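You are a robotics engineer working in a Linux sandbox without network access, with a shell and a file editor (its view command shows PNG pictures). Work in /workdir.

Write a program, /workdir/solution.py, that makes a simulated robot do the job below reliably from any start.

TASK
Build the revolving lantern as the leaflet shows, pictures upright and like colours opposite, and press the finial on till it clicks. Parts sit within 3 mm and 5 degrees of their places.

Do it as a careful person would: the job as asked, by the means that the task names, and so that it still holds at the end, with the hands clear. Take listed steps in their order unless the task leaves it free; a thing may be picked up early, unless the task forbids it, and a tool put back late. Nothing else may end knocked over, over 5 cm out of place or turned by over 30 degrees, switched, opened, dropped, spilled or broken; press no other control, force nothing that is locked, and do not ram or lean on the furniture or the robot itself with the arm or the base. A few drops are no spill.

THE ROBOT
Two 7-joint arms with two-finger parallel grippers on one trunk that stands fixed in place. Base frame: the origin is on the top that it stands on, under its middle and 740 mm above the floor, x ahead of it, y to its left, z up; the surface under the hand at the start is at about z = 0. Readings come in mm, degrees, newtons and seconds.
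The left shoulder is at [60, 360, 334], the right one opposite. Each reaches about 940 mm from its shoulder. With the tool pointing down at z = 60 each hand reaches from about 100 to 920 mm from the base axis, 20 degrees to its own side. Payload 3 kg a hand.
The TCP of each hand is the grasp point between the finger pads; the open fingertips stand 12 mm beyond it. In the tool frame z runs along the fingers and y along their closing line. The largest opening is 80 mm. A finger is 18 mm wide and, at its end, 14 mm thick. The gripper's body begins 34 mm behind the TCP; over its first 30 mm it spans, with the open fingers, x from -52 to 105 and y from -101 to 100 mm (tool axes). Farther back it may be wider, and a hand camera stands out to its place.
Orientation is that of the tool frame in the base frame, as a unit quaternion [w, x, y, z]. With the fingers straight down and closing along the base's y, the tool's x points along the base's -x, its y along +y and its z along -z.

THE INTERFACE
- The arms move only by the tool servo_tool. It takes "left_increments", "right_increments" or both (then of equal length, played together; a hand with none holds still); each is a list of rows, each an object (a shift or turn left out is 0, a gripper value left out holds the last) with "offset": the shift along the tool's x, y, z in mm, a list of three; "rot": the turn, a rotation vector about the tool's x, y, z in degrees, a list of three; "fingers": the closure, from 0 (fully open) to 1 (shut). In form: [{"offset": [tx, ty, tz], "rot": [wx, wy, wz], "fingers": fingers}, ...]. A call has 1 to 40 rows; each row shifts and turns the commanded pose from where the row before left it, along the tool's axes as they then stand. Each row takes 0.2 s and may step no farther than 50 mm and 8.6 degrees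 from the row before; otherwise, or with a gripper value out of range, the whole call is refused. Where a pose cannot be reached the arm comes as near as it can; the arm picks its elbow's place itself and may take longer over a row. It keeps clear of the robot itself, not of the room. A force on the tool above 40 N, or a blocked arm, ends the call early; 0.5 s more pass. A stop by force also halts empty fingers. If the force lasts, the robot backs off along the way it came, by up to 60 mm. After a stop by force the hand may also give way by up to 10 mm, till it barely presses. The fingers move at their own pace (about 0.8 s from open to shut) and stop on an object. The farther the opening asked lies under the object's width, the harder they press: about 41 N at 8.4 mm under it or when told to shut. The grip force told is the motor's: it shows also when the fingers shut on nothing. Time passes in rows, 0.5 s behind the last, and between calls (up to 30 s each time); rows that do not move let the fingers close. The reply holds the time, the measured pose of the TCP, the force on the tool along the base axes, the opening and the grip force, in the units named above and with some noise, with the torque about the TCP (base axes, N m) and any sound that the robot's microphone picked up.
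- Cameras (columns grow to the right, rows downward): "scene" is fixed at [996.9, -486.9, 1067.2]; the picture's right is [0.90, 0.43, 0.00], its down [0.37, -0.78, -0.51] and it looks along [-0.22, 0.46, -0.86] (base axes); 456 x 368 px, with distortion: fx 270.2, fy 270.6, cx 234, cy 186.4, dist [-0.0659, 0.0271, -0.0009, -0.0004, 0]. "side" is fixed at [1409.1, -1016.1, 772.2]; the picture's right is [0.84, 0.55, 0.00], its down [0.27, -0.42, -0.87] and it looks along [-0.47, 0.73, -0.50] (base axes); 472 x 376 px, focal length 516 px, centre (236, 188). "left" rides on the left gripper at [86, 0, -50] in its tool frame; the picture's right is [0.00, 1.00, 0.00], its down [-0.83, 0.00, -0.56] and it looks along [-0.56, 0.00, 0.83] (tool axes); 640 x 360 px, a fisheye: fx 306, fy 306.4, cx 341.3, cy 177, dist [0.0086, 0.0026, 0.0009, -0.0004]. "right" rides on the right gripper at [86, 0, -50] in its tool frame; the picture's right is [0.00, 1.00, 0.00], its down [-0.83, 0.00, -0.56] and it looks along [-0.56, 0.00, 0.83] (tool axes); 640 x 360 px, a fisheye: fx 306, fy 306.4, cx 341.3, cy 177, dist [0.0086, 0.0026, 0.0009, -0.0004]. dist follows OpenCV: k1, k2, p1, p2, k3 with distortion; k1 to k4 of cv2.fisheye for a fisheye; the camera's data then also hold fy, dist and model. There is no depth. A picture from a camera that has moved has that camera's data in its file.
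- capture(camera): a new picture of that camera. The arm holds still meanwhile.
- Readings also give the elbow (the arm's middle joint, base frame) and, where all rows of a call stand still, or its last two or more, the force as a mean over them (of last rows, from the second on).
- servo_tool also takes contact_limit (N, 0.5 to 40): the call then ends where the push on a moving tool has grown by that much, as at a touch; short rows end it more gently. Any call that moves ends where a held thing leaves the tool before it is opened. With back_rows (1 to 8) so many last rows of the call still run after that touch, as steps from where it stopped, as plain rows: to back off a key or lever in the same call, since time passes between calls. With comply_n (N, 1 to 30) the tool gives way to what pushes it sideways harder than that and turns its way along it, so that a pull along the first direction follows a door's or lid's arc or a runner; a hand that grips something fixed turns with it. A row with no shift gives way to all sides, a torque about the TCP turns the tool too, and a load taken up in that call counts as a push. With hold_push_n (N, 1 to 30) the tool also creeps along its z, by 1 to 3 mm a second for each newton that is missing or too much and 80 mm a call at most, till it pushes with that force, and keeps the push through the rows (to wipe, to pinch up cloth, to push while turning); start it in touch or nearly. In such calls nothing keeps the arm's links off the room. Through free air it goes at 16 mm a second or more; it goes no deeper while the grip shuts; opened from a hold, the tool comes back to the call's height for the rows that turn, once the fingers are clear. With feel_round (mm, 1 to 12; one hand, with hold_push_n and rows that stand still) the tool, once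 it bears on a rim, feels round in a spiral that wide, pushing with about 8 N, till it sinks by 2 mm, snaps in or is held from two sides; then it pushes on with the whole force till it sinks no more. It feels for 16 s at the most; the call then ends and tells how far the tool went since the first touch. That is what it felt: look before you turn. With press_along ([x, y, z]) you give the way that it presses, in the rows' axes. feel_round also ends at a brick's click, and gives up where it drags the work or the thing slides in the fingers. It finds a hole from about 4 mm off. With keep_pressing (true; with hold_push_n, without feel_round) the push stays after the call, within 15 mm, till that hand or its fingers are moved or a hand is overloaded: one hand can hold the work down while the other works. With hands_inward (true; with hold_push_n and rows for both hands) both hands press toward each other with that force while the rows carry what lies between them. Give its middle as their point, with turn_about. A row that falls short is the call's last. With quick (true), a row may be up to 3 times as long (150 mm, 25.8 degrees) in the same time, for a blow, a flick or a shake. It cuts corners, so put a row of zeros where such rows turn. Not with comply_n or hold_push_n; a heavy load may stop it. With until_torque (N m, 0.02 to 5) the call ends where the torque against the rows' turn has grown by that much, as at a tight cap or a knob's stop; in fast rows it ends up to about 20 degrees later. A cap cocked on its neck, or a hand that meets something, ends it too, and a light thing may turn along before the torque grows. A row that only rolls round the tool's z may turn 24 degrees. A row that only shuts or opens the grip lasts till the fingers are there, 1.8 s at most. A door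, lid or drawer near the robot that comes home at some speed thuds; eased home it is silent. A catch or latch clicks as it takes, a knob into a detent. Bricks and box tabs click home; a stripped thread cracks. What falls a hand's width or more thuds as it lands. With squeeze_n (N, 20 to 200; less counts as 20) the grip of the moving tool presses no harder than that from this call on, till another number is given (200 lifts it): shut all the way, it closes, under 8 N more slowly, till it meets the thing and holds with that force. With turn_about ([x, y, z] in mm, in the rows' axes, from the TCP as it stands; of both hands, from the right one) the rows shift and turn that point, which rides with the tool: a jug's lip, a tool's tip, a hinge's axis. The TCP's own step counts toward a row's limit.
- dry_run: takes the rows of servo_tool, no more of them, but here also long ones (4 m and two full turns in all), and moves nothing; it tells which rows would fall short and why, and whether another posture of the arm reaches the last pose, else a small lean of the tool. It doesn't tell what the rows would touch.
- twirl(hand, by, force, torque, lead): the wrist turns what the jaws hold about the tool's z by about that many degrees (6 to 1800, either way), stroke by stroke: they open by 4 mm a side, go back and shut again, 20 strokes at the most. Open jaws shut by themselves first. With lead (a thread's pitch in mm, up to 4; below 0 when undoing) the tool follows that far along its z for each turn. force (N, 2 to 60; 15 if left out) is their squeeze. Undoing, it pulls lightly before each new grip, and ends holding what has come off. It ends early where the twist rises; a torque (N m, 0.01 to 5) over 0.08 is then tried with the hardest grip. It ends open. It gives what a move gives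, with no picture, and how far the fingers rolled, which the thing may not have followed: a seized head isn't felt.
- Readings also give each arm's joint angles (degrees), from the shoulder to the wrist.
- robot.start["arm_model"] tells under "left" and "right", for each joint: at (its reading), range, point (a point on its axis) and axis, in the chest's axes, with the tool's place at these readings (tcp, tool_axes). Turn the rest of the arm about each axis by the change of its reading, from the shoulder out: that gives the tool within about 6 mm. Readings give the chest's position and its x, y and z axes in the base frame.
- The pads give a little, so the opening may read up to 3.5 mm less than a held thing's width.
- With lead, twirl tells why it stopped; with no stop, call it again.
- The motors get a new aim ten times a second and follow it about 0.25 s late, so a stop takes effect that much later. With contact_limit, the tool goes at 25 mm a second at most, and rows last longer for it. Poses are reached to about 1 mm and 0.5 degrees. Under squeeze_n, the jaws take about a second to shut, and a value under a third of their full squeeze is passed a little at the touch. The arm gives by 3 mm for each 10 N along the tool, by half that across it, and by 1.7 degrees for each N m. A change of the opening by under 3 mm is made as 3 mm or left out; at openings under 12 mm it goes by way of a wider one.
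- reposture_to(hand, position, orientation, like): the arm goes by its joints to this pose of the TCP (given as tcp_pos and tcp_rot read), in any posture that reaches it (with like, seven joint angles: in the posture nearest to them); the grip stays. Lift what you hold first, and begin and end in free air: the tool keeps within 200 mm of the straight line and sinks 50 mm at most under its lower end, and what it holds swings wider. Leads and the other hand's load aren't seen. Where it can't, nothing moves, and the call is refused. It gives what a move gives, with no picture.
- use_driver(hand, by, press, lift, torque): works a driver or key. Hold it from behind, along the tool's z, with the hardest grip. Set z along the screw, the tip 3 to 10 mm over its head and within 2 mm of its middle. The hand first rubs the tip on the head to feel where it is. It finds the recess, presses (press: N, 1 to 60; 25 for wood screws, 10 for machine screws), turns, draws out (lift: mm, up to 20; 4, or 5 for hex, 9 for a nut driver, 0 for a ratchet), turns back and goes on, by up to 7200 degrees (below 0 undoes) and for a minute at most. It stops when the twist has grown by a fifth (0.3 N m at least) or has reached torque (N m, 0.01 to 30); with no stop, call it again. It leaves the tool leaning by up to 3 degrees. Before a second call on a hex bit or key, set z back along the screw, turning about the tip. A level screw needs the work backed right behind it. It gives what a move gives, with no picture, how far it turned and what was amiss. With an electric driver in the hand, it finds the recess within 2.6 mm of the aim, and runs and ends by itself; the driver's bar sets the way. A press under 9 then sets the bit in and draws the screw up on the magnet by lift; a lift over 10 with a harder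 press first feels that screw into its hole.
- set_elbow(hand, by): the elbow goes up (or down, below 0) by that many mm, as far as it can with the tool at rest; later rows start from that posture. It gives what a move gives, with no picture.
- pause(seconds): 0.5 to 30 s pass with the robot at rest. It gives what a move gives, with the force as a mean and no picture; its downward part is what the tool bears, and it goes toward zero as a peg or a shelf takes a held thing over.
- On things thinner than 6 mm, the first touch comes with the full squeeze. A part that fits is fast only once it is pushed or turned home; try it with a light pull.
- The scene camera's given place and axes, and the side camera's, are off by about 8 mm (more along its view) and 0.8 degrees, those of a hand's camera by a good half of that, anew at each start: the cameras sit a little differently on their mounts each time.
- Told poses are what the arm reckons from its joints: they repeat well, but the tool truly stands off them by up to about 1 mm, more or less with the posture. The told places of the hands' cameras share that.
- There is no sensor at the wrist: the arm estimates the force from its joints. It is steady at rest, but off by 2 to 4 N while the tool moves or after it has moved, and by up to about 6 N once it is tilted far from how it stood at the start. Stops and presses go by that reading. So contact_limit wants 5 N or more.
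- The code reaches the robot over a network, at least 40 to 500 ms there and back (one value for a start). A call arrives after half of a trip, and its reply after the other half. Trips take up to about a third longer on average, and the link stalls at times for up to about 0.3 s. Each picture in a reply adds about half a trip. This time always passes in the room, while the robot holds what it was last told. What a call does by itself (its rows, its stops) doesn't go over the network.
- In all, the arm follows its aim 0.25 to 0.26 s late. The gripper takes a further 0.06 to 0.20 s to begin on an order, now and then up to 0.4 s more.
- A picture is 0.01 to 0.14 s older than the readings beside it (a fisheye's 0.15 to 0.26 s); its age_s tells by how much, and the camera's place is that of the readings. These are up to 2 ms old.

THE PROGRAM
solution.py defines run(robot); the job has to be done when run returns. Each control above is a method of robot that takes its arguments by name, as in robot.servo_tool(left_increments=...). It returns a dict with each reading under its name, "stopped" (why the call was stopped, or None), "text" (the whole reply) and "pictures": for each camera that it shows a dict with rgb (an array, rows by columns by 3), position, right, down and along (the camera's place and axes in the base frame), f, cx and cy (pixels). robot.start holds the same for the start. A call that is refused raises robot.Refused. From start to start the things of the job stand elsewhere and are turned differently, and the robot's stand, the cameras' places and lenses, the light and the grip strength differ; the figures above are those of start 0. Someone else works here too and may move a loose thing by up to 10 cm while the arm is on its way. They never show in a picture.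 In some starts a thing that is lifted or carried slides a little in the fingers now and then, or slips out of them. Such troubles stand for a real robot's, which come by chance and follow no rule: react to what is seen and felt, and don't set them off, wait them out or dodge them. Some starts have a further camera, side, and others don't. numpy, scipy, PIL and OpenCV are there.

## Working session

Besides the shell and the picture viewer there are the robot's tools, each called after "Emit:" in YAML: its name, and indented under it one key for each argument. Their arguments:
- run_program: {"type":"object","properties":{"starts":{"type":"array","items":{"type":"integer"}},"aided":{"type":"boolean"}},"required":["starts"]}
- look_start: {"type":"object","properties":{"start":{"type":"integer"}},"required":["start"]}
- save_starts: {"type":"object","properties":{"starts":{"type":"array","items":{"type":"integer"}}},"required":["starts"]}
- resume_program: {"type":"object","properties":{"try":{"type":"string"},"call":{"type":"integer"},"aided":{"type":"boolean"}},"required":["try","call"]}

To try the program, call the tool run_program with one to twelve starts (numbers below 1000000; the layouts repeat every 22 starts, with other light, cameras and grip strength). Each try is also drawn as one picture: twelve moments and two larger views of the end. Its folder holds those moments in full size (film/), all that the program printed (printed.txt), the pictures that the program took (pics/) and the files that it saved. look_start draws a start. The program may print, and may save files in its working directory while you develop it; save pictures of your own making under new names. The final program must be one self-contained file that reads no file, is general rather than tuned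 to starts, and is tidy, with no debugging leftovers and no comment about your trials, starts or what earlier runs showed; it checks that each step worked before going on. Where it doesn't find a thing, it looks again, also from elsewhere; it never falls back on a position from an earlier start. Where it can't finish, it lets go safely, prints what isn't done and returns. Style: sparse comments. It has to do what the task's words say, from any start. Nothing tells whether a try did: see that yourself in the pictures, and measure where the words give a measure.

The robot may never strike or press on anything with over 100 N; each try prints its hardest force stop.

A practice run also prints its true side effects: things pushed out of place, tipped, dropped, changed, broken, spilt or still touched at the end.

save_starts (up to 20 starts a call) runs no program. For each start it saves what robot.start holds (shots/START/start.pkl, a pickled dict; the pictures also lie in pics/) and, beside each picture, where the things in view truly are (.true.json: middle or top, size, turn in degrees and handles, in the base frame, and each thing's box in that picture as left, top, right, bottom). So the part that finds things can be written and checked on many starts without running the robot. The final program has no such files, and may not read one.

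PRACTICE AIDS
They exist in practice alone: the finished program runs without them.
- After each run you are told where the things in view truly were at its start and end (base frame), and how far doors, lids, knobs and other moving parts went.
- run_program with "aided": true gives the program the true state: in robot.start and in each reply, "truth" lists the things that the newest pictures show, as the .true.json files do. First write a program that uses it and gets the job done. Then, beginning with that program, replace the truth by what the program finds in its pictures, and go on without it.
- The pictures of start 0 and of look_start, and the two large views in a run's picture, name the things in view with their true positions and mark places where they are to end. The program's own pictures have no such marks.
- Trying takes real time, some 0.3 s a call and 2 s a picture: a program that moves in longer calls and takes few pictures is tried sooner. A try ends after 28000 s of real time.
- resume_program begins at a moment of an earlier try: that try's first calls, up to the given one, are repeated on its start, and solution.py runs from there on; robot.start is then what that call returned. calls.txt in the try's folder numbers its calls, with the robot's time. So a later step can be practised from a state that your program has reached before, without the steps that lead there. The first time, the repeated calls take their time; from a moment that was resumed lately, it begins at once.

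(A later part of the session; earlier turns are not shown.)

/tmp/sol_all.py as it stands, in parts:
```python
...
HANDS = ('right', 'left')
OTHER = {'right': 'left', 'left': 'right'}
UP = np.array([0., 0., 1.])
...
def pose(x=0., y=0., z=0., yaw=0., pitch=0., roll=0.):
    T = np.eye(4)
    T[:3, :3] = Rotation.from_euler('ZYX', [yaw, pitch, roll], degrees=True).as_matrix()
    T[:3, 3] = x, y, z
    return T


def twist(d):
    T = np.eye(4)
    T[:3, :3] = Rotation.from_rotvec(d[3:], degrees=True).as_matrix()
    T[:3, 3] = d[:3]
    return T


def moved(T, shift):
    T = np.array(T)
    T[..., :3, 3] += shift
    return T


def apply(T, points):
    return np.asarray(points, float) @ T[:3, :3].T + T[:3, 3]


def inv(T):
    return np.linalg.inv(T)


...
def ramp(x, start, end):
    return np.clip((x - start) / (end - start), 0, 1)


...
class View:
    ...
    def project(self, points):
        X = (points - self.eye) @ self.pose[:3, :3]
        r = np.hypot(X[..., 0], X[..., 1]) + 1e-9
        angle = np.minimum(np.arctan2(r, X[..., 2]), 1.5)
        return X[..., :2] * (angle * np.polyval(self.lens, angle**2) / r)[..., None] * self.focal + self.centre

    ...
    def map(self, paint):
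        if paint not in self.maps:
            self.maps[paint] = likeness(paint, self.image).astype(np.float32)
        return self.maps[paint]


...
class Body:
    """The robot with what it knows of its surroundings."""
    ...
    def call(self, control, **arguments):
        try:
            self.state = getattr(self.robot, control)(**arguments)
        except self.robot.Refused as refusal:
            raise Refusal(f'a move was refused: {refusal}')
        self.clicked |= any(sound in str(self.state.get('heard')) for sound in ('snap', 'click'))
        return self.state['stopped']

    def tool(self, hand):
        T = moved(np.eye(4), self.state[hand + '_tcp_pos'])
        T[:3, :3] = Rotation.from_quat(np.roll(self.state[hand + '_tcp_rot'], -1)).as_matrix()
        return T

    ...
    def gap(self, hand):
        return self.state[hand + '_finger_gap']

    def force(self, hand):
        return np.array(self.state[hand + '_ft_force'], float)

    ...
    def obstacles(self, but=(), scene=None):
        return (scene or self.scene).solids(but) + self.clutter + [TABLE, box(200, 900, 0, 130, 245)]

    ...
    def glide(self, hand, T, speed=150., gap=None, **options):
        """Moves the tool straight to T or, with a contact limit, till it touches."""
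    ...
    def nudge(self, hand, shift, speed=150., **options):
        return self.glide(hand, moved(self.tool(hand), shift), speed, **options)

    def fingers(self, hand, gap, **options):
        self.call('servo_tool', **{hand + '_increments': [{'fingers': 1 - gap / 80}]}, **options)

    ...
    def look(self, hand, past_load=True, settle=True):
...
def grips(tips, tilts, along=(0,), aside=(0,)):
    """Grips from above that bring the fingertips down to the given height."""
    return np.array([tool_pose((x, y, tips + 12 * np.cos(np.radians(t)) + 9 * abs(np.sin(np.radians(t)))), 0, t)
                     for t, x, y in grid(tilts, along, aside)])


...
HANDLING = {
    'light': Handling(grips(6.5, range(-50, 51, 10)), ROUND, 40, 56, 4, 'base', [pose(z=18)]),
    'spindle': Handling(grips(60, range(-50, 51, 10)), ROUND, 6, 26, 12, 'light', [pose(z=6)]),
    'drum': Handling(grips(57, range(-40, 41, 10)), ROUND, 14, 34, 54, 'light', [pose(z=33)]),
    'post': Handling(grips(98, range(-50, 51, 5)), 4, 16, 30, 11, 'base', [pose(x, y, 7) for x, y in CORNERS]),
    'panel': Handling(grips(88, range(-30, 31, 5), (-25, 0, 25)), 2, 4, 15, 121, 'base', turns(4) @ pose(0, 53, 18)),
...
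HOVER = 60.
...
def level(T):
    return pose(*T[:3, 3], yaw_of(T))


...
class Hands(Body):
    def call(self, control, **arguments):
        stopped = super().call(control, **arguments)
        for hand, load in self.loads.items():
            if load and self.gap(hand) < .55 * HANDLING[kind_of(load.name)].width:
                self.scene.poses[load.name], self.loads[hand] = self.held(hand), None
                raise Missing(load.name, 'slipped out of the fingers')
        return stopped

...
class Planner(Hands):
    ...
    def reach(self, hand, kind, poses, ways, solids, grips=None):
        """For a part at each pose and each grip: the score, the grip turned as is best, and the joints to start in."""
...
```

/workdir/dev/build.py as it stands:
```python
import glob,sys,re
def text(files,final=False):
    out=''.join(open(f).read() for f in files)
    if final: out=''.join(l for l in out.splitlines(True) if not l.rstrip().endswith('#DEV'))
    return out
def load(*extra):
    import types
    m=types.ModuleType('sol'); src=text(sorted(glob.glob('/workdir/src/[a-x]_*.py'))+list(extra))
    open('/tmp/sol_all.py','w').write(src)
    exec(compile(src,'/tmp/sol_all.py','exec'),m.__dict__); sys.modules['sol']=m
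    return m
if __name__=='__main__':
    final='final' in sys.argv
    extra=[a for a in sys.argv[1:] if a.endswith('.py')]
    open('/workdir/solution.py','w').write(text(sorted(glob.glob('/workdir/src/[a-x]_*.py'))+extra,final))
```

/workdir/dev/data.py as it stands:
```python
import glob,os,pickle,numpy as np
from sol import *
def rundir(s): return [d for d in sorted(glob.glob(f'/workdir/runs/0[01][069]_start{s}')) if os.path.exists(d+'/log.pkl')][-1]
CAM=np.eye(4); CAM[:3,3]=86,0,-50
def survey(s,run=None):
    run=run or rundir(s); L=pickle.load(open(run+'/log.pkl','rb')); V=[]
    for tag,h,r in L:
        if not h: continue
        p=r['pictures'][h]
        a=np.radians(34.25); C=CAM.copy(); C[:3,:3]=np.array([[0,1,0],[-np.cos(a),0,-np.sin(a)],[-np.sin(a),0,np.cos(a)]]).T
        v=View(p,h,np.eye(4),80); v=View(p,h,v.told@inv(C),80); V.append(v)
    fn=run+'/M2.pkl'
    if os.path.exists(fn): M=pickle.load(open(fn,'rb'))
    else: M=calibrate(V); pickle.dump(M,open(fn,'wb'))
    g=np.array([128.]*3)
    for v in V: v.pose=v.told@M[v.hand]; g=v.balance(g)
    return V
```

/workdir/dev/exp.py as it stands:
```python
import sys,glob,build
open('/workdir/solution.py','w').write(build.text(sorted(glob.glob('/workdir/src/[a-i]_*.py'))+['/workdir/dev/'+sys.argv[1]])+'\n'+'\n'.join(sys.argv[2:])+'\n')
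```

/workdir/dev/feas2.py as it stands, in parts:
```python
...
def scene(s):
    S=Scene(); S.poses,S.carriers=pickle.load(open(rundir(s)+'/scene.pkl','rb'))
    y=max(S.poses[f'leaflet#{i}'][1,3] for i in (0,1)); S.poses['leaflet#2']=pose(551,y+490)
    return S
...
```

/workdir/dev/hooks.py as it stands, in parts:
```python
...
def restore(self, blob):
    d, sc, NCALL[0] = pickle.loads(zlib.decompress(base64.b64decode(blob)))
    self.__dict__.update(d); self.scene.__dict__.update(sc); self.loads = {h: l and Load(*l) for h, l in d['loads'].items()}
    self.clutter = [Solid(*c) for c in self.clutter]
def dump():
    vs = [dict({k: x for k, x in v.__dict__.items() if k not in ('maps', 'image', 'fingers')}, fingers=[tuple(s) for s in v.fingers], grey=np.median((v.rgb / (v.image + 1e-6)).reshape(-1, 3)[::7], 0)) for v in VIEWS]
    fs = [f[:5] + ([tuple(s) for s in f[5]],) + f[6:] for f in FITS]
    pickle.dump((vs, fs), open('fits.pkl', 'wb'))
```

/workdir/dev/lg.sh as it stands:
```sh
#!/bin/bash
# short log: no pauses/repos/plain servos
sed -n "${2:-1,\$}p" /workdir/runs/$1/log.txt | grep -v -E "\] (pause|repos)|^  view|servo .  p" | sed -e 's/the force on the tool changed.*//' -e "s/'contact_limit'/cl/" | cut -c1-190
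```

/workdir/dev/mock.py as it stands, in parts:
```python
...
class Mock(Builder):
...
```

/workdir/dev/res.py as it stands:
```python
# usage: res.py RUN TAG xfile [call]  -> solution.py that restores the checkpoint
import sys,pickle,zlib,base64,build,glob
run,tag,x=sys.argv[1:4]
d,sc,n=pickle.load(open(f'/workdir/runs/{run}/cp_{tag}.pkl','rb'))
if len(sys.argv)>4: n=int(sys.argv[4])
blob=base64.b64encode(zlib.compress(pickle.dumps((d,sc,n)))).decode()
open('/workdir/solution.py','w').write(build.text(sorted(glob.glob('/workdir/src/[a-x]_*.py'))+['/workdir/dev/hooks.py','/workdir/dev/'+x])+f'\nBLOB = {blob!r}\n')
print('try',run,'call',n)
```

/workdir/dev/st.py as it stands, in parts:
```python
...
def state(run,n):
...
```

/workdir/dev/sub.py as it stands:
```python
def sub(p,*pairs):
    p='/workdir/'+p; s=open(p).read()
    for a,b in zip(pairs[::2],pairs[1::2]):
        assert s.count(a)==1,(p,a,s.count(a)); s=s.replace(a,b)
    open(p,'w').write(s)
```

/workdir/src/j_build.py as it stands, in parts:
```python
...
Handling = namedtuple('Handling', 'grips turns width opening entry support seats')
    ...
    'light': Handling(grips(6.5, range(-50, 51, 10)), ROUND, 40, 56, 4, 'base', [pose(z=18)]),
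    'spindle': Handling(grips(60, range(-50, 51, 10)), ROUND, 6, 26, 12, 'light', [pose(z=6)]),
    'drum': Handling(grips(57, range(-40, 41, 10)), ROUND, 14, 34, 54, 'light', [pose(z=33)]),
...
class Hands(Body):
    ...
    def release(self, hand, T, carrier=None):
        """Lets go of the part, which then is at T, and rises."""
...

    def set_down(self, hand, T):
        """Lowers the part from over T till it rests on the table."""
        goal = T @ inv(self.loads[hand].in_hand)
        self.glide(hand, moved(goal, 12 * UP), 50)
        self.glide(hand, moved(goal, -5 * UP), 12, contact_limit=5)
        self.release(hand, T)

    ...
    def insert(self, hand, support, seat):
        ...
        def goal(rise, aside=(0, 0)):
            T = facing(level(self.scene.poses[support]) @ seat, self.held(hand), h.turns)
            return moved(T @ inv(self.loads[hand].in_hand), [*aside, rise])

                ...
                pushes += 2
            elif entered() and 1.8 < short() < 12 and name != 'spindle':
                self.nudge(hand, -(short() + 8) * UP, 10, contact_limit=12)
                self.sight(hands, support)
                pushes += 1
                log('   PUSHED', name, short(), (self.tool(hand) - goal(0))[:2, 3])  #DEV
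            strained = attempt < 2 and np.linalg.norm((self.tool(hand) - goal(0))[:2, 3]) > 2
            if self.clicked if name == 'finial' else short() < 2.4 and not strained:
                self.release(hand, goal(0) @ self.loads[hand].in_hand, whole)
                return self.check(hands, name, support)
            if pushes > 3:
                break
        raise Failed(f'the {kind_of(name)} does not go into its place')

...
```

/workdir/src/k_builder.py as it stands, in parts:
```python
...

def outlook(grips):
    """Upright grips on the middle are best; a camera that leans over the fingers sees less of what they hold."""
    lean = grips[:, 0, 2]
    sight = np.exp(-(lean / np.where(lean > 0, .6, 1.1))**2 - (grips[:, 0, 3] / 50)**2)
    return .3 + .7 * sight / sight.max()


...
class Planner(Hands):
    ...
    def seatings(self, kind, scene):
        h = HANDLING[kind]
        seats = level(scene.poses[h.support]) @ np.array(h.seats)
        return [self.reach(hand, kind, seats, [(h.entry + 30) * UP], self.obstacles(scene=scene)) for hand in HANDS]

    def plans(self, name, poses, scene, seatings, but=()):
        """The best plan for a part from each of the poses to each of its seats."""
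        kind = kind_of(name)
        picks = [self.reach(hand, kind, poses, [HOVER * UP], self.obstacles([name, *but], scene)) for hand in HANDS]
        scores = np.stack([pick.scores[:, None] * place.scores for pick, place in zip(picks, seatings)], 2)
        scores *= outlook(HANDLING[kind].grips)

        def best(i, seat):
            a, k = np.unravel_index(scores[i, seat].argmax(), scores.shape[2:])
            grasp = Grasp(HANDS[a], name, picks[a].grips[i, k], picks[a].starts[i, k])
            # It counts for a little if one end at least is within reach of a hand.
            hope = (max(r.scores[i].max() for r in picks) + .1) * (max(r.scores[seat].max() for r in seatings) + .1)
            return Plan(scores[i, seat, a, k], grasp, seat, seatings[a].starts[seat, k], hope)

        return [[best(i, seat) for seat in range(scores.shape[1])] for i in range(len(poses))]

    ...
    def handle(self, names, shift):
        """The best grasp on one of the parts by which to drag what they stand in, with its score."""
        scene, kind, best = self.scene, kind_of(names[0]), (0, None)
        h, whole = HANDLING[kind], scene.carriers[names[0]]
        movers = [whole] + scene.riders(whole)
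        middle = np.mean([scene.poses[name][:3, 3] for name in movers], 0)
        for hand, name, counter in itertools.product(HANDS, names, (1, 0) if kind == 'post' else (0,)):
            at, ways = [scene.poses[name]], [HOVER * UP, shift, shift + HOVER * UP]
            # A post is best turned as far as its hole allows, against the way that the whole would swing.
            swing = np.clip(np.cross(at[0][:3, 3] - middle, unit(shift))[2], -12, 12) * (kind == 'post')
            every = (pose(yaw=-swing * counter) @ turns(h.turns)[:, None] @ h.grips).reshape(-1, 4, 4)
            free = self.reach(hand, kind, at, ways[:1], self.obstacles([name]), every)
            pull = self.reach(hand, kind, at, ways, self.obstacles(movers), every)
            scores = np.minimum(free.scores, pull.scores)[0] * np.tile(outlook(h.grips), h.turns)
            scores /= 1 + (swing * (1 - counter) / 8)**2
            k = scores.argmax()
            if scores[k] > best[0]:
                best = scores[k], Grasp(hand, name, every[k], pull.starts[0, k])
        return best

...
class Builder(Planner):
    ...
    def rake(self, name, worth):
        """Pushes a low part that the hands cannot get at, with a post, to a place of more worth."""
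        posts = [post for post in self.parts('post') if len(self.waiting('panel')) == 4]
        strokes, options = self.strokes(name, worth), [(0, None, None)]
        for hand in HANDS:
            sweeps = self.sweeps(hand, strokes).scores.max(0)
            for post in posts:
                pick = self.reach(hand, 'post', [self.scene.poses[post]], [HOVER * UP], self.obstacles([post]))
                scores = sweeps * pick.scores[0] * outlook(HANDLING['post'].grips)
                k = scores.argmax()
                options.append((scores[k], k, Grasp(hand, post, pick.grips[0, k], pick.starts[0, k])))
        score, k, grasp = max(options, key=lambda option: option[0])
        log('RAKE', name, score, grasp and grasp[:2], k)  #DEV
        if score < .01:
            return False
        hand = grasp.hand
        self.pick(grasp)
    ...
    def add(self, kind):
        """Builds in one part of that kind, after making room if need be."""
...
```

Emit:
resume_program:
  try: "026_start39"
  call: 123

```text
start 39: the program ran to its end; ended at 394 s after 112 calls; force stops 0; side effects: lt spindle is still touched; picture: runs/039_start39/film.png
truly, at the start (base frame, mm): lantern base middle [684.0, 19.0, 11.0], turned 80.0 degrees; lantern light middle [885.0, 167.0, 9.0], turned 114.0 degrees; spindle middle [757.0, 155.0, 47.0], turned 79.0 degrees; paper drum middle [895.0, 267.0, 36.0], turned 76.0 degrees; grooved post middle [764.0, 194.0, 73.0], turned 79.0 degrees; grooved post middle [772.0, 233.0, 73.0], turned 79.0 degrees; grooved post middle [779.0, 273.0, 73.0], turned 79.0 degrees; grooved post middle [786.0, 312.0, 73.0], turned 79.0 degrees; yellow lantern panel middle [825.0, 405.0, 63.0], turned 86.0 degrees; pink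 lantern panel middle [791.0, 407.0, 63.0], turned 86.0 degrees; yellow lantern panel middle [753.0, 409.0, 63.0], turned 86.0 degrees; pink lantern panel middle [715.0, 412.0, 63.0], turned 86.0 degrees; top frame middle [790.0, -425.0, 15.0], turned -165.0 degrees; lantern roof middle [778.0, -154.0, 31.0], turned -88.0 degrees; finial middle [827.0, -32.0, 9.0], turned 174.0 degrees; beater middle [405.0, -194.0, 63.0], turned -90.0 degrees
truly, at the end (base frame, mm): lantern base middle [684.0, 19.0, 11.0], turned 80.0 degrees; lantern light middle [684.0, 18.0, 27.0], turned 135.0 degrees; spindle middle [757.0, 154.0, 47.0], turned 80.0 degrees; paper drum middle [895.0, 267.0, 36.0], turned 76.0 degrees; grooved post middle [764.0, 194.0, 73.0], turned 79.0 degrees; grooved post middle [772.0, 233.0, 73.0], turned 79.0 degrees; grooved post middle [779.0, 273.0, 73.0], turned 79.0 degrees; grooved post middle [786.0, 312.0, 73.0], turned 79.0 degrees; yellow lantern panel middle [825.0, 405.0, 63.0], turned 86.0 degrees; pink lantern panel middle [791.0, 407.0, 63.0], turned 86.0 degrees; yellow lantern panel middle [753.0, 409.0, 63.0], turned 86.0 degrees; pink lantern panel middle [715.0, 412.0, 63.0], turned 86.0 degrees; top frame middle [790.0, -425.0, 15.0], turned -165.0 degrees; lantern roof middle [778.0, -154.0, 31.0], turned -88.0 degrees; finial middle [555.0, -57.0, 9.0], turned 24.0 degrees; post stand middle [772.0, 233.0, 9.0], turned 79.0 degrees
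5.8 5.8/2.9(1.2) 5.9/1.3(1.3) 6.0/0.6(1.4) 6.0/0.1(1.2) 6.0/0.2 | firm: 5.8/2.6(1.7) 5.8/3.2(1.6) 5.8/2.3(1.6) 5.8/2.6
5.5 5.9/1.0(1.3) 6.0/0.8(1.2) 6.0/0.1(5.9) 6.0/0.4(5.9) 6.0/0.9 | firm: 5.8/2.7(1.6) 5.8/2.5(1.6) 5.8/2.8(1.6) 5.8/3.0
5.3 5.5/33.2(1.4) 5.5/34.0(1.2) 5.5/33.8(1.2) 5.5/34.1(1.3) 5.5/33.8 | firm: 5.5/33.9(1.0) 5.4/33.6(1.0) 5.5/34.0(1.7) 5.5/33.1
5.1 5.5/34.3(1.4) 5.5/34.2(1.2) 5.5/33.7(1.4) 5.5/34.3(1.4) 5.5/33.9 | firm: 5.5/33.7(1.0) 5.5/34.1(1.1) 5.5/33.5(1.0) 5.5/33.5
4.9 5.5/20.8(1.9) 5.5/20.5(2.0) 5.6/20.7(1.9) 5.6/33.3(1.3) 5.6/20.2 | firm: 5.6/20.4(1.6) 5.6/19.9(1.5) 5.5/20.5(1.5) 5.5/20.6
4.7 5.6/20.6(1.7) 5.8/20.5(2.0) 5.8/20.3(2.3) 5.8/20.0(1.9) 5.8/20.7 | firm: 5.8/20.9(1.5) 5.8/20.0(1.6) 5.8/20.8(1.6) 5.6/20.3
4.4 5.8/20.2(1.9) 5.8/20.4(1.9) 5.8/20.6(1.8) 5.8/20.2(2.0) 5.8/20.8 | firm: 5.8/20.1(1.5) 5.6/20.8(1.0) 5.6/20.6(1.5) 5.6/20.5
```

```bash
cd /workdir && grep -n -B7 -A5 "left the tool" runs/026_start43/log.txt runs/019_start2/log.txt | grep -v " fit " | cut -c1-200; grep -c "NOTE slid" runs/02[0-6]*/log.txt | grep -v ":0"; grep -h "NOTE slid" runs/02[0-6]*/log.txt | head -30
```

```text
runs/026_start43/log.txt:113:  [73 142.2] servo l  p[726.7   4.5  52.6] F[-1.2  2.3  0.9] M[-0.48  0.   -0.11] g0.0 stopped in row 3 (left hand): the held thing left the tool; the commanded p 
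runs/026_start43/log.txt-114-TROUBLE the light slipped out of the fingers
runs/026_start43/log.txt-115-  [74 143.4] servo l  p[726.8   4.7  52.6] F[-1.4  2.4  0.9] M[-0.49 -0.02 -0.12] g12.0  
runs/026_start43/log.txt-116-  [75 145.5] servo l  p[726.6   5.  102.6] F[-1.5 -0.6 -1.7] M[-0.04 -0.21 -0.17] g12.0  
runs/026_start43/log.txt-117-  [76 146.8] pause l  p[726.7   4.8 102.6] F[-1.3 -0.3 -1.6] M[-0.07 -0.2  -0.19] g12.0  
runs/026_start43/log.txt-118-  view 15 left
--
runs/019_start2/log.txt-52-  [47 88.6] servo r  p[845.9 -46.3  49. ] F[ 0.5 -1.5 -0.6] M[ 0.25 -0.1   0.03] g56.0  
runs/019_start2/log.txt-53-  [48 90.4] servo r {'contact_limit': 8} p[846.4 -46.2  22.2] F[-1.8 -2.  -1.3] M[ 0.38 -0.29  0.13] g56.0  
runs/019_start2/log.txt-54-  [49 92.0] servo r  p[846.3 -46.4  22.2] F[-1.2 -2.4 -1.1] M[ 0.41 -0.22  0.1 ] g38.6  
runs/019_start2/log.txt-55-  [50 93.6] servo r  p[846.2 -46.3  46.3] F[-1.1 -2.6 -2.2] M[ 0.44 -0.22  0.04] g38.6  
runs/019_start2/log.txt-56-  [51 94.8] servo r  p[846.4 -46.1  81.2] F[-0.2 -1.4 -1.1] M[ 0.1  -0.09  0.  ] g38.4  
runs/019_start2/log.txt-57-  [52 95.9] repos r  p[825.1 -52.9 103.9] F[-0.4 -2.  -1.8] M[ 0.29 -0.15  0.03] g38.4  
runs/019_start2/log.txt-58-  [53 98.5] repos r  p[697.1 -79.7  99.3] F[-1.  -2.3 -0.5] M[ 0.23 -0.15  0.03] g38.4  
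runs/019_start2/log.txt:59:  [54 99.8] repos r  p[687.1 -77.5  73. ] F[-1.1 -1.  -0.5] M[ 0.12 -0.17  0.04] g0.0 stopped (right hand): the held thing left the tool; the commanded pose is n 
runs/019_start2/log.txt-60-TROUBLE the light slipped out of the fingers
runs/019_start2/log.txt-61-  [55 100.8] servo r  p[687.1 -77.5  73. ] F[-1.1 -1.  -0.6] M[ 0.12 -0.17  0.04] g12.0  
runs/019_start2/log.txt-62-  [56 102.7] servo r  p[687.1 -77.9 123.3] F[-1.1 -2.  -0.6] M[ 0.16 -0.05  0.04] g12.0  
runs/019_start2/log.txt-63-  [57 103.8] pause r  p[687.2 -77.7 123.3] F[-1.3 -2.  -0.3] M[ 0.15 -0.07  0.05] g12.0  
runs/019_start2/log.txt-64-  view 13 right
runs/020_start34/log.txt:1
runs/026_start38/log.txt:1
runs/026_start40/log.txt:1
runs/026_start43/log.txt:2
NOTE slid [  0.1   0.1 -16.1]
NOTE slid [-0.3  4.3 -4.3]
NOTE slid [ 0.1 -3.2 -0.2]
NOTE slid [-0.9 -5.9 -0.4]
NOTE slid [ -0.3   0.4 -18.5]
```

```bash
cd /workdir && for f in runs/0[12]*/log.txt; do awk -v f=$f '/^JOB/{j=$2} /^RAKE/{j="rake"} /NOTE slid|slipped/{print f, j, $0}' $f; done | cut -c6-120; bash dev/lg.sh 026_start43 95,175 | grep -v "fit " | cut -c1-150
```

```text
018_start0/log.txt rake NOTE slid
018_start0/log.txt rake NOTE slid
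018_start0/log.txt rake NOTE slid
018_start0/log.txt rake NOTE slid
018_start1/log.txt spindle NOTE slid
018_start13/log.txt panel#3 NOTE slid
018_start13/log.txt panel#3 NOTE slid
018_start5/log.txt post#0 NOTE slid
018_start5/log.txt panel#3 NOTE slid
018_start5/log.txt panel#3 NOTE slid
018_start5/log.txt panel#0 NOTE slid
018_start5/log.txt panel#3 NOTE slid
018_start5/log.txt panel#3 NOTE slid
019_start0/log.txt rake NOTE slid [-1.2 -5.1 -0.7]
019_start0/log.txt post#2 NOTE slid [  0.3  -0.7 -14.6]
019_start13/log.txt drum NOTE slid [ 0.8  0.9 -5. ]
019_start2/log.txt light TROUBLE the light slipped out of the fingers
019_start2/log.txt spindle NOTE slid [-1.1  3.2  6.5]
019_start2/log.txt roof NOTE slid [-2.1  0.1 -7.4]
019_start5/log.txt post#2 NOTE slid [  1.6   0.3 -13.1]
019_start6/log.txt panel#1 NOTE slid [-0.1 -0.5 -6.3]
020_start34/log.txt post#0 NOTE slid [  0.1   0.1 -16.1]
026_start38/log.txt panel#3 NOTE slid [-0.3  4.3 -4.3]
026_start40/log.txt finial NOTE slid [ 0.1 -3.2 -0.2]
026_start43/log.txt light TROUBLE the light slipped out of the fingers
026_start43/log.txt rake NOTE slid [-0.9 -5.9 -0.4]
026_start43/log.txt post#0 NOTE slid [ -0.3   0.4 -18.5]
TROUBLE the light slipped out of the fingers
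ROUTE right 25 1
ROUTE left 25 1
ROUTE left 25 1
ROUTE right 25 1
== light0 call 84 t 160.3
RAKE finial 0.08320914300075201 ('right', 'post#0') 1
ROUTE right 25 1
  [92 172.1] servo r {cl: 8} p[723.8 170.2 120.2] F[ 2.1 -1.2 -0.8] M[ 0.18 -0.01  0.34] g30.0  
STROKE 0.15376393121963125 0.12060658007864533 [906.34 -79.74   2.5 ] [-42.5   73.61   0.  ]
ROUTE right 25 2
  [98 183.7] servo r {cl: 6} p[906.9 -79.9 115. ] F[ 1.  -1.6  0.1] M[0.24 0.01 0.12] g16.0  
  [99 190.3] servo r {cl: 8} p[865.   -6.6 115. ] F[ 1.1 -1.7  1.4] M[ 0.12 -0.05  0.12] g16.0  
ROUTE right 25 1
ROUTE left 25 1
ROUTE left 25 1
ROUTE right 25 1
```

```bash
cd /workdir && grep -B12 -A3 "SHORT spindle" runs/026_start39/log.txt | grep -v " fit " | cut -c1-130; grep -A70 "JOB spindle" runs/026_start39/log.txt | grep "^  \[" | cut -c1-120 | tail -5; sed -n 138,146p runs/035_start39/calls.txt; sed -n 138,146p runs/026_start39/calls.txt
```

```text
   SHORT spindle 0.9723717967284529 [ 0.53 -0.37]
  [142 250.5] servo l  p[685.1  18.   96.8] F[0.8 1.1 0.3] M[-0.07 -0.04  0.07] g26.3  
  [143 252.1] servo l  p[684.7  18.8 138.8] F[ 0.4  1.5 -0.1] M[-0.22 -0.09 -0.12] g26.3  
  [144 253.4] pause l  p[684.8  18.6 138.7] F[0.5 1.6 0.2] M[-0.23 -0.07 -0.12] g26.3  
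  [133 239.3] servo l  p[684.1  18.3 117.5] F[1.1 0.9 1.4] M[-0.18 -0.13  0.13] g5.4  
  [134 240.7] pause l  p[683.9  18.3 117.4] F[1.  0.7 1.5] M[-0.16 -0.13  0.13] g5.4  
  [137 243.7] servo l  p[684.7  18.2 110.3] F[ 0.4  1.3 -0.2] M[-0.1  -0.14  0.08] g5.3  
  [138 245.7] servo l {'contact_limit': 7} p[685.   17.8  96.9] F[0.  1.7 5.7] M[-0.08  0.02  0.06] g5.3  
  [139 247.1] pause l  p[685.   17.9  96.9] F[0.5 1.1 5.8] M[-0.1   0.01  0.07] g5.3  
138 245.7 s servo_tool
139 247.1 s pause
140 247.4 s capture
141 247.9 s capture
142 249.1 s servo_tool
143 250.3 s servo_tool
144 252.5 s servo_tool
145 256.2 s servo_tool
146 259.2 s servo_tool
138 245.7 s servo_tool
139 247.1 s pause
140 247.4 s capture
141 247.9 s capture
142 250.5 s servo_tool
143 252.1 s servo_tool
144 253.4 s pause
145 253.8 s capture
146 254.2 s capture
```

```bash
cd /workdir && cat > dev/e13.py <<'E'
def log(*a): pass
PLAN = [(1.2,5),(-1,30)]
HAND, SEED, C, FIRST, LOOSE_GAP = 'left', 7, (684,18,27.), 1.8, 5.7
def run(robot):
    b=Body(robot); h=HAND; g=np.random.default_rng(SEED); np.set_printoptions(precision=1,suppress=True); keep=[]
    def shot():
        v=b.look(OTHER[h],settle=False); c=np.array(C,float)+[0,0,12]; p=v.project(c); r=int(30*306/np.linalg.norm(c-v.eye))
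        return cv2.GaussianBlur(cv2.getRectSubPix(v.rgb,(2*r,2*r),tuple(map(float,p))),(0,0),.7)
    def save(*ims): keep.append(cv2.resize(np.vstack(ims[::-1])[::-1,::-1,::-1],(180,180*len(ims)))); cv2.imwrite('sheet.png',np.hstack(keep[-8:]))
    b.nudge(h,FIRST*UP,10); P=b.tool(h); c=np.array(C,float); first=True
    for over,n in PLAN:
        out=[]
        for i in range(n):
            if not first:
                b.glide(h,P,30); b.fingers(h,0)
                if not 4<b.gap(h)<7: print(over,'EJECTED at',i,'gap',b.gap(h),*out); return
                d=np.r_[g.uniform(-.6,.6,2),0,g.uniform(-1,1,2),0]
                b.nudge(h,5*UP,20)
                b.glide(h,moved(pose(*c)@twist(d)@pose(*-c)@P,-over*UP),15)
            first=False
            t=b.state['time_s']; b.fingers(h,LOOSE_GAP); t=b.state['time_s']-t; f=b.state[h+'_gripper_force']; A=shot(); b.call('pause',seconds=.5); B=shot()
            z=b.tool(h)[2,3]; r1=b.glide(h,moved(b.tool(h),(P[2,3]-20-z)*UP),25,contact_limit=15); F1=b.force(h)[2]
            r2=b.glide(h,moved(b.tool(h),(P[2,3]-27.5-b.tool(h)[2,3])*UP),10,contact_limit=15); F2=b.force(h)[2]; z=P[2,3]-b.tool(h)[2,3]
            b.nudge(h,-2*UP,50,gap=14); F3=b.force(h)[2]; Y=shot(); b.nudge(h,6*UP,2); Z=shot()
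            k=[(np.abs(X.astype(int)-Y).max(2)>28)[:2*len(X)//3].mean() for X,Y in ((A,B),(Y,Z))]
            out.append(f'|{t:.1f}s f{f} {F1:.0f},{F2:.0f},{F3:.0f} z{z:.0f}'+'S'*bool(r1)+'s'*bool(r2)+(f'!{k[0]:.2f},{k[1]:.2f}' if k[0]>.015 or k[1]>.1 else ''))
            if '!' in out[-1] or i==0: save(A,B,Y,Z)
        print(over,'ok',n,*out)
E
python dev/exp.py e13.py
```

```text
(no output)
```

Emit:
resume_program:
  try: "026_start39"
  call: 141

```text
start 39: the program ran to its end; ended at 382 s after 97 calls; force stops 0; side effects: none; picture: runs/040_start39/film.png
truly, at the start (base frame, mm): lantern base middle [684.0, 19.0, 11.0], turned 80.0 degrees; lantern light middle [885.0, 167.0, 9.0], turned 114.0 degrees; spindle middle [757.0, 155.0, 47.0], turned 79.0 degrees; paper drum middle [895.0, 267.0, 36.0], turned 76.0 degrees; grooved post middle [764.0, 194.0, 73.0], turned 79.0 degrees; grooved post middle [772.0, 233.0, 73.0], turned 79.0 degrees; grooved post middle [779.0, 273.0, 73.0], turned 79.0 degrees; grooved post middle [786.0, 312.0, 73.0], turned 79.0 degrees; yellow lantern panel middle [825.0, 405.0, 63.0], turned 86.0 degrees; pink lantern panel middle [791.0, 407.0, 63.0], turned 86.0 degrees; yellow lantern panel middle [753.0, 409.0, 63.0], turned 86.0 degrees; pink lantern panel middle [715.0, 412.0, 63.0], turned 86.0 degrees; top frame middle [790.0, -425.0, 15.0], turned -165.0 degrees; lantern roof middle [778.0, -154.0, 31.0], turned -88.0 degrees; finial middle [827.0, -32.0, 9.0], turned 174.0 degrees; beater middle [405.0, -194.0, 63.0], turned -90.0 degrees
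truly, at the end (base frame, mm): lantern base middle [685.0, 18.0, 11.0], turned 80.0 degrees; lantern light middle [684.0, 19.0, 27.0], turned 141.0 degrees; spindle middle [705.0, 94.0, 19.0], turned 140.0 degrees; paper drum middle [895.0, 267.0, 36.0], turned 76.0 degrees; grooved post middle [764.0, 194.0, 73.0], turned 79.0 degrees; grooved post middle [772.0, 233.0, 73.0], turned 79.0 degrees; grooved post middle [779.0, 273.0, 73.0], turned 79.0 degrees; grooved post middle [786.0, 312.0, 73.0], turned 79.0 degrees; yellow lantern panel middle [825.0, 405.0, 63.0], turned 86.0 degrees; pink lantern panel middle [791.0, 407.0, 63.0], turned 86.0 degrees; yellow lantern panel middle [753.0, 409.0, 63.0], turned 86.0 degrees; pink lantern panel middle [715.0, 412.0, 63.0], turned 86.0 degrees; top frame middle [790.0, -425.0, 15.0], turned -165.0 degrees; lantern roof middle [778.0, -154.0, 31.0], turned -88.0 degrees; finial middle [555.0, -57.0, 9.0], turned 24.0 degrees; post stand middle [772.0, 233.0, 9.0], turned 79.0 degrees
1.2 ok 5 |1.6s f0.0 0,3,5 z26 |1.7s f4.2 4,2,4 z27s |1.7s f2.7 3,4,7 z26 |1.5s f0.1 -1,3,6 z26 |1.5s f0.0 1,1,4 z26
-1 EJECTED at 2 gap 0.0 |1.6s f0.0 -1,4,6 z26 |1.7s f0.0 0,0,0 z27
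```

```bash
cd /workdir/dev && cat > m6.py <<'E'
from mock import *
for s in range(22):
    b=Mock(s); sc=b.scene; sc.poses['light']=level(sc.poses['base'])@pose(z=18); sc.carriers['light']='base'
    out=[]
    def best(gr,but=()):
        HANDLING['spindle']=HANDLING['spindle']._replace(grips=gr); r=[]
        for hand in HANDS:
            pick=b.reach(hand,'spindle',[sc.poses['spindle']],[HOVER*UP],b.obstacles(['spindle',*but]))
            put=b.reach(hand,'spindle',[level(sc.poses['light'])@pose(z=6)],[42*UP]+([] if but else [-27*UP]),b.obstacles(['spindle']))
            r.append((pick.scores*put.scores)[0])
        return np.array(r).round(2)
    a=best(grips(60,(-20,-10,0,10,20))); d=best(grips(35,(-10,0,10)),['post#0'])
    p=[b.reach(hand,'post',[sc.poses['post#0']],[HOVER*UP],b.obstacles(['post#0'])).scores.max().round(2) for hand in HANDS]
    print(s,sc.poses['spindle'][:2,3].round(),'S r',a[0],'l',a[1],'| deep',d.max(1),'post',*p,flush=True)
E
python m6.py
```

```text
0 [762. 133.] S r [0.39 0.   0.   0.   0.51] l [0.5  0.   0.   0.86 0.92] | deep [0.   0.92] post 0.53 0.96
1 [735. 146.] S r [0.54 0.   0.   0.   0.69] l [0.61 0.   0.   0.79 0.91] | deep [0.   0.83] post 0.65 0.96
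2 [728.  48.] S r [0.48 0.   0.   0.67 0.75] l [0.17 0.   0.   0.65 0.84] | deep [0.69 0.57] post 0.95 0.95
3 [732.  88.] S r [0.66 0.   0.   0.63 0.81] l [0.61 0.   0.   0.86 0.92] | deep [0.89 0.91] post 0.95 0.96
4 [730.  84.] S r [0.61 0.   0.   0.75 0.85] l [0.5  0.   0.   0.71 0.92] | deep [0.72 0.78] post 0.95 0.96
5 [734.  82.] S r [0.61 0.   0.   0.73 0.81] l [0.49 0.   0.   0.85 0.91] | deep [0.69 0.87] post 0.95 0.96
6 [730. 196.] S r [0. 0. 0. 0. 0.] l [0.61 0.   0.   0.76 0.93] | deep [0.   0.75] post 0.0 0.96
7 [701.  48.] S r [0.61 0.   0.   0.61 0.74] l [0.57 0.   0.   0.   0.89] | deep [0.76 0.  ] post 0.85 0.76
8 [706. 237.] S r [0. 0. 0. 0. 0.] l [0.58 0.   0.   0.77 0.93] | deep [0.   0.76] post 0.0 0.96
9 [736. 112.] S r [0.66 0.   0.   0.   0.8 ] l [0.54 0.   0.   0.84 0.92] | deep [0.56 0.91] post 0.7 0.96
10 [709. 134.] S r [0.54 0.   0.   0.13 0.75] l [0.58 0.   0.   0.71 0.92] | deep [0.64 0.69] post 0.95 0.96
11 [780. 156.] S r [0. 0. 0. 0. 0.] l [0.5  0.   0.   0.85 0.92] | deep [0.   0.91] post 0.0 0.96
12 [749. 124.] S r [0.59 0.   0.   0.   0.73] l [0.55 0.   0.   0.85 0.92] | deep [0.   0.91] post 0.48 0.96
13 [719.  46.] S r [0.48 0.   0.   0.55 0.75] l [0.38 0.   0.   0.38 0.81] | deep [0.74 0.07] post 0.96 0.95
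14 [735.  72.] S r [0.61 0.   0.   0.68 0.82] l [0.51 0.   0.   0.84 0.91] | deep [0.8  0.89] post 0.95 0.96
15 [728.  -8.] S r [0.67 0.   0.   0.79 0.86] l [0.57 0.   0.   0.75 0.91] | deep [0.87 0.77] post 0.96 0.96
16 [741. 155.] S r [0.37 0.   0.   0.   0.48] l [0.58 0.   0.   0.85 0.92] | deep [0.  0.9] post 0.0 0.96
17 [757. 153.] S r [0. 0. 0. 0. 0.] l [0.46 0.   0.   0.85 0.92] | deep [0.   0.92] post 0.35 0.96
18 [764. 135.] S r [0.26 0.   0.   0.   0.  ] l [0.54 0.   0.   0.85 0.92] | deep [0.   0.89] post 0.0 0.96
19 [725. 223.] S r [0. 0. 0. 0. 0.] l [0.57 0.   0.   0.85 0.92] | deep [0.   0.85] post 0.0 0.97
20 [710. 140.] S r [0.63 0.   0.   0.33 0.74] l [0.43 0.   0.   0.66 0.87] | deep [0.55 0.65] post 0.8 0.88
21 [719. 131.] S r [0.49 0.   0.   0.6  0.85] l [0.58 0.   0.   0.75 0.92] | deep [0.52 0.74] post 0.95 0.96
```

```bash
cd /workdir && cat > dev/e14.py <<'E'
def log(*a): pass
PLAN = [(34,10,2,2,25)]
HAND, SEED, C, FIRST = 'left', 7, (684,18,27.), 1.8
def run(robot):
    b=Body(robot); h=HAND; g=np.random.default_rng(SEED); np.set_printoptions(precision=1,suppress=True); keep=[]
    def shot():
        v=b.look(OTHER[h],settle=False); c=np.array(C,float)+[0,0,12]; p=v.project(c); r=int(30*306/np.linalg.norm(c-v.eye))
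        return cv2.GaussianBlur(cv2.getRectSubPix(v.rgb,(2*r,2*r),tuple(map(float,p))),(0,0),.7)
    def save(*ims): keep.append(cv2.resize(np.vstack(ims[::-1])[::-1,::-1,::-1],(180,180*len(ims)))); cv2.imwrite('sheet.png',np.hstack(keep[-8:]))
    b.nudge(h,FIRST*UP,10); P=b.tool(h); c=np.array(C,float); first=True
    for limit,speed,over,more,n in PLAN:
        out=[]
        for i in range(n):
            if not first:
                b.glide(h,P,30); b.fingers(h,0,squeeze_n=200)
                if not 4<b.gap(h)<7: print(over,'EJECTED at',i,'gap',b.gap(h),*out); return
                d=np.r_[g.uniform(-.6,.6,2),0,g.uniform(-1,1,2),0]
                b.nudge(h,5*UP,20)
                b.glide(h,moved(pose(*c)@twist(d)@pose(*-c)@P,-2*UP),15)
            first=False
            b.fingers(h,0,squeeze_n=20); A=shot()
            r=b.nudge(h,-55*UP,speed,contact_limit=limit); F1=b.force(h); z1=(P-b.tool(h))[2,3]; B=shot()
            if i==0: print(r, b.state['text'][-500:])
            b.nudge(h,-over*UP,10); F2=b.force(h)[2]
            b.nudge(h,-more*UP,50,gap=14); F3=b.force(h)[2]; z=(P-b.tool(h))[2,3]; Y=shot(); b.nudge(h,7*UP,2); Z=shot()
            k=(np.abs(Z.astype(int)-Y).max(2)>28)[:len(Y)//2].mean()
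            out.append(f'|{"S"*bool(r)}z{z1:.1f} {F1[2]:.0f},{F2:.0f},{F3:.0f},{b.force(h)[2]:.0f} z{z:.1f}'+(f'!{k:.2f}' if k>.06 else ''))
            if '!' in out[-1] or i==0: save(A,B,Y,Z)
        print(over,'ok',n,*out)
E
python dev/exp.py e14.py
```

```text
(no output)
```

Emit:
resume_program:
  try: "026_start39"
  call: 141

```text
start 39: the program ran to its end; ended at 787 s after 322 calls; force stops 6, the hardest at 40 N; side effects: none; picture: runs/041_start39/film.png
truly, at the start (base frame, mm): lantern base middle [684.0, 19.0, 11.0], turned 80.0 degrees; lantern light middle [885.0, 167.0, 9.0], turned 114.0 degrees; spindle middle [757.0, 155.0, 47.0], turned 79.0 degrees; paper drum middle [895.0, 267.0, 36.0], turned 76.0 degrees; grooved post middle [764.0, 194.0, 73.0], turned 79.0 degrees; grooved post middle [772.0, 233.0, 73.0], turned 79.0 degrees; grooved post middle [779.0, 273.0, 73.0], turned 79.0 degrees; grooved post middle [786.0, 312.0, 73.0], turned 79.0 degrees; yellow lantern panel middle [825.0, 405.0, 63.0], turned 86.0 degrees; pink lantern panel middle [791.0, 407.0, 63.0], turned 86.0 degrees; yellow lantern panel middle [753.0, 409.0, 63.0], turned 86.0 degrees; pink lantern panel middle [715.0, 412.0, 63.0], turned 86.0 degrees; top frame middle [790.0, -425.0, 15.0], turned -165.0 degrees; lantern roof middle [778.0, -154.0, 31.0], turned -88.0 degrees; finial middle [827.0, -32.0, 9.0], turned 174.0 degrees; beater middle [405.0, -194.0, 63.0], turned -90.0 degrees
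truly, at the end (base frame, mm): lantern base middle [686.0, 17.0, 11.0], turned 80.0 degrees; lantern light middle [687.0, 16.0, 27.0], turned 138.0 degrees; spindle middle [687.0, 16.0, 65.0], turned 35.0 degrees; paper drum middle [895.0, 267.0, 36.0], turned 76.0 degrees; grooved post middle [764.0, 194.0, 73.0], turned 79.0 degrees; grooved post middle [772.0, 233.0, 73.0], turned 79.0 degrees; grooved post middle [779.0, 273.0, 73.0], turned 79.0 degrees; grooved post middle [786.0, 312.0, 73.0], turned 79.0 degrees; yellow lantern panel middle [825.0, 405.0, 63.0], turned 86.0 degrees; pink lantern panel middle [791.0, 407.0, 63.0], turned 86.0 degrees; yellow lantern panel middle [753.0, 409.0, 63.0], turned 86.0 degrees; pink lantern panel middle [715.0, 412.0, 63.0], turned 86.0 degrees; top frame middle [790.0, -425.0, 15.0], turned -165.0 degrees; lantern roof middle [778.0, -154.0, 31.0], turned -88.0 degrees; finial middle [555.0, -57.0, 9.0], turned 24.0 degrees; post stand middle [772.0, 233.0, 9.0], turned 79.0 degrees
stopped in row 25 (left hand): the force on the tool changed by as much as was asked; the commanded pose now lies on the row's line, as far along as the tool got 0.02, -0.07, -0.01]
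right_finger_gap: 42.1
right_gripper_force: 0.1
right_joint angles: [12.0, 29.1, 1.5, 105.5, 49.1, 48.1, -111.6]
right_elbow: [280.1, -311.0, 570.0]
left joints allow a turn about the tool's z of: [140.0, -240.0]
chest position: [0.0, -0.0, 334.3]
chest axes: [[1.0, 0.0, 0.0001], [0.0, 1.0, 0.0], [-0.0001, 0.0, 1.0]]
stopped in row 25 (left hand): the force on the tool changed by as much as was asked; the commanded pose now lies on the row's line, as far along as the tool got
2 ok 25 |Sz26.1 4,7,10,-1 z26.2 |Sz26.6 5,7,11,1 z27.0 |Sz25.9 4,8,10,1 z26.0 |Sz26.4 1,3,6,1 z26.6 |Sz8.1 1,1,2,1 z12.5 |Sz26.3 4,8,10,1 z26.6 |Sz27.0 3,6,8,2 z27.1 |Sz26.3 3,8,10,2 z26.6 |Sz26.8 1,4,7,1 z26.8 |Sz26.9 4,7,10,0 z27.0 |Sz26.8 0,3,6,-1 z27.1 |Sz26.3 3,6,8,0 z26.4 |Sz26.2 2,6,9,-2 z26.5 |Sz26.3 3,6,9,-0 z26.5 |Sz26.7 3,8,10,-0 z27.0 |Sz27.0 0,3,7,-1 z26.8 |Sz26.7 0,3,8,-2 z26.8 |Sz26.3 2,7,9,0 z26.2 |Sz26.6 4,7,10,-1 z26.7 |Sz25.8 3,6,10,-0 z25.8 |Sz26.4 0,3,6,-0 z26.4 |Sz26.4 4,7,11,-0 z26.5 |Sz26.0 4,7,10,-1 z26.1 |Sz25.9 3,6,9,-0 z26.2 |Sz26.2 5,8,11,-0 z26.2
```

```bash
cd /workdir && sed -e "s/^HAND, SEED, C, FIRST = .*/HAND, SEED, C, FIRST = 'right', 7, (738.8,13.7,27.), 0/" -e "s/gap=14/gap=10/" -e "s/-55\*UP/-65*UP/" -e "s/if i==0: print(r.*//" -e "s/(34,10,2,2,25)/(34,10,2,2,20)/" -e "s/b.glide(h,P,30); b.fingers/b.fingers(h,20); b.glide(h,P,30); b.fingers/" -e "s/z{z:.1f}'+/z{z:.1f} g{b.gap(h)}'+/" dev/e14.py > dev/e15.py && python dev/exp.py e15.py
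```

```text
(no output)
```

Emit:
resume_program:
  try: "026_start42"
  call: 170

```text
start 42: the program ran to its end; ended at 318 s after 55 calls; force stops 0; side effects: none; picture: runs/042_start42/film.png
truly, at the start (base frame, mm): lantern base middle [737.0, 15.0, 11.0], turned 89.0 degrees; lantern light middle [878.0, -51.0, 9.0], turned -69.0 degrees; spindle middle [708.0, 139.0, 47.0], turned 66.0 degrees; paper drum middle [887.0, 97.0, 36.0], turned 122.0 degrees; grooved post middle [725.0, 176.0, 73.0], turned 66.0 degrees; grooved post middle [741.0, 212.0, 73.0], turned 66.0 degrees; grooved post middle [757.0, 249.0, 73.0], turned 66.0 degrees; grooved post middle [773.0, 285.0, 73.0], turned 66.0 degrees; yellow lantern panel middle [817.0, 433.0, 63.0], turned 101.0 degrees; pink lantern panel middle [784.0, 427.0, 63.0], turned 101.0 degrees; yellow lantern panel middle [747.0, 420.0, 63.0], turned 101.0 degrees; pink lantern panel middle [709.0, 413.0, 63.0], turned 101.0 degrees; top frame middle [841.0, -395.0, 14.0], turned 1.0 degrees; lantern roof middle [753.0, -187.0, 31.0], turned -85.0 degrees; finial middle [888.0, 223.0, 9.0], turned -118.0 degrees; beater middle [405.0, -194.0, 63.0], turned -90.0 degrees
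truly, at the end (base frame, mm): lantern base middle [739.0, 15.0, 11.0], turned 89.0 degrees; lantern light middle [739.0, 15.0, 27.0], turned -111.0 degrees; spindle middle [831.0, 114.0, 6.0], turned 38.0 degrees; paper drum middle [887.0, 97.0, 36.0], turned 122.0 degrees; grooved post middle [725.0, 176.0, 73.0], turned 66.0 degrees; grooved post middle [741.0, 212.0, 73.0], turned 66.0 degrees; grooved post middle [757.0, 249.0, 73.0], turned 66.0 degrees; grooved post middle [774.0, 285.0, 73.0], turned 66.0 degrees; yellow lantern panel middle [817.0, 433.0, 63.0], turned 101.0 degrees; pink lantern panel middle [784.0, 427.0, 63.0], turned 101.0 degrees; yellow lantern panel middle [747.0, 420.0, 63.0], turned 101.0 degrees; pink lantern panel middle [709.0, 413.0, 63.0], turned 101.0 degrees; top frame middle [841.0, -395.0, 14.0], turned 1.0 degrees; lantern roof middle [753.0, -187.0, 31.0], turned -85.0 degrees; finial middle [888.0, 223.0, 9.0], turned -118.0 degrees; post stand middle [741.0, 212.0, 9.0], turned 66.0 degrees
2 EJECTED at 4 gap 0.0 |Sz31.0 3,6,10,-1 z30.9 g12.5 |Sz30.9 3,7,5,-0 z34.1 g12.5 |Sz3.1 0,0,0,-1 z6.5 g9.4!0.08 |Sz2.5 2,5,-1,-2 z7.0 g9.8
```

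```bash
cd /workdir/dev && python - <<'E'
from sub import sub
sub('/workdir/src/j_build.py',
"'spindle': Handling(grips(60, range(-50, 51, 10)),", "'spindle': Handling(grips(60, range(-45, 46, 5)),",
"""    def set_down(self, hand, T):""",
'''    def ease_off(self, hand, T):
        """The spindle may spring out of its seat as the jaws open: they slide down it till the palm holds it."""
        def room():
            return apply(inv(self.tool(hand)) @ T, (0, 0, 81))[2] + 34

        self.fingers(hand, 0, squeeze_n=20)
        for limit, speed in ((34, 10), (40, 15), (40, 25), (40, 25)):
            if room() > 2.5:
                self.nudge(hand, -(room() + 35) * UP, speed, contact_limit=limit)
                log('NOTE room', round(room(), 1), self.state[hand + '_gripper_force'])  #DEV
        self.nudge(hand, -2 * UP, 10)
        self.nudge(hand, -2 * UP, 50, gap=14)
        self.call('pause', seconds=1)
        self.nudge(hand, 7 * UP, 2, squeeze_n=200)

    def set_down(self, hand, T):''',
"""                self.release(hand, goal(0) @ self.loads[hand].in_hand, whole)
""",
"""                T = goal(0) @ self.loads[hand].in_hand
                if name == 'spindle' and whole == 'base':
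                    self.ease_off(hand, T)
                self.release(hand, T, whole)
""")
sub('/workdir/src/k_builder.py',
'''def outlook(grips):
    """Upright grips on the middle are best; a camera that leans over the fingers sees less of what they hold."""
    lean = grips[:, 0, 2]
    sight = np.exp(-(lean / np.where(lean > 0, .6, 1.1))**2 - (grips[:, 0, 3] / 50)**2)
    return .3 + .7 * sight / sight.max()
''','''def outlook(kind):
    """Upright grips on the middle are best; a camera that leans over the fingers sees less of what they hold."""
    lean, aside = HANDLING[kind].grips[:, 0, 2:].T
    sight = np.exp(-(lean / np.where(lean > 0, .6, 1.1))**2 - (aside / 50)**2)
    misses_palm = (kind == 'spindle') * ramp(np.abs(lean), .27, .42)
    return (.3 + .7 * sight / sight.max()) * (1 - .85 * misses_palm)
''',
"scores *= outlook(HANDLING[kind].grips)","scores *= outlook(kind)",
"np.tile(outlook(h.grips), h.turns)","np.tile(outlook(kind), h.turns)",
"outlook(HANDLING['post'].grips)","outlook('post')",
"""        return [self.reach(hand, kind, seats, [(h.entry + 30) * UP], self.obstacles(scene=scene)) for hand in HANDS]""",
"""        ways = [(h.entry + 30) * UP] + [-27 * UP] * (kind == 'spindle')
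        return [self.reach(hand, kind, seats, ways, self.obstacles(scene=scene)) for hand in HANDS]""")
E
grep -n "def ramp" -A3 ../src/*.py
cat > x5.py <<'E'
def run(robot):
    b=Builder(robot); restore(b,BLOB); g=np.random.default_rng(1)
    b.add('spindle'); h=min(HANDS,key=lambda h:b.tool(h)[2,3]); T=b.scene.poses['spindle']; P=moved(b.tool(h),0*UP); P[2,3]=97
    for i in range(14):
        b.glide(h,P,30); b.fingers(h,0)
        if not 4<b.gap(h)<7: print('EJECTED at',i); break
        d=np.r_[g.uniform(-.6,.6,2),0,g.uniform(-1,1,2),0]; c=T[:3,3]
        b.nudge(h,5*UP,20); b.glide(h,moved(pose(*c)@twist(d)@pose(*-c)@P,-2*UP),15)
        b.ease_off(h,T); log('NOTE --')
    dump()
E
ls ../runs/026_start42/cp_*; python res.py 026_start42 light0 x5.py
```

```text
../src/d_view.py:5:def ramp(x, start, end):
../src/d_view.py-6-    return np.clip((x - start) / (end - start), 0, 1)
../src/d_view.py-7-
../src/d_view.py-8-
../runs/026_start42/cp_drum0.pkl
../runs/026_start42/cp_light0.pkl
../runs/026_start42/cp_panel2.pkl
../runs/026_start42/cp_panel3.pkl
../runs/026_start42/cp_post0.pkl
../runs/026_start42/cp_post1.pkl
../runs/026_start42/cp_post2.pkl
../runs/026_start42/cp_post3.pkl
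../runs/026_start42/cp_spindle0.pkl
../runs/026_start42/cp_survey.pkl
try 026_start42 call 140Traceback (most recent call last):
  File "<stdin>", line 2, in <module>
  File "/workdir/dev/sub.py", line 2, in sub
    p='/workdir/'+p; s=open(p).read()
                       ~~~~^^^
FileNotFoundError: [Errno 2] No such file or directory: '/workdir//workdir/src/j_build.py'
```

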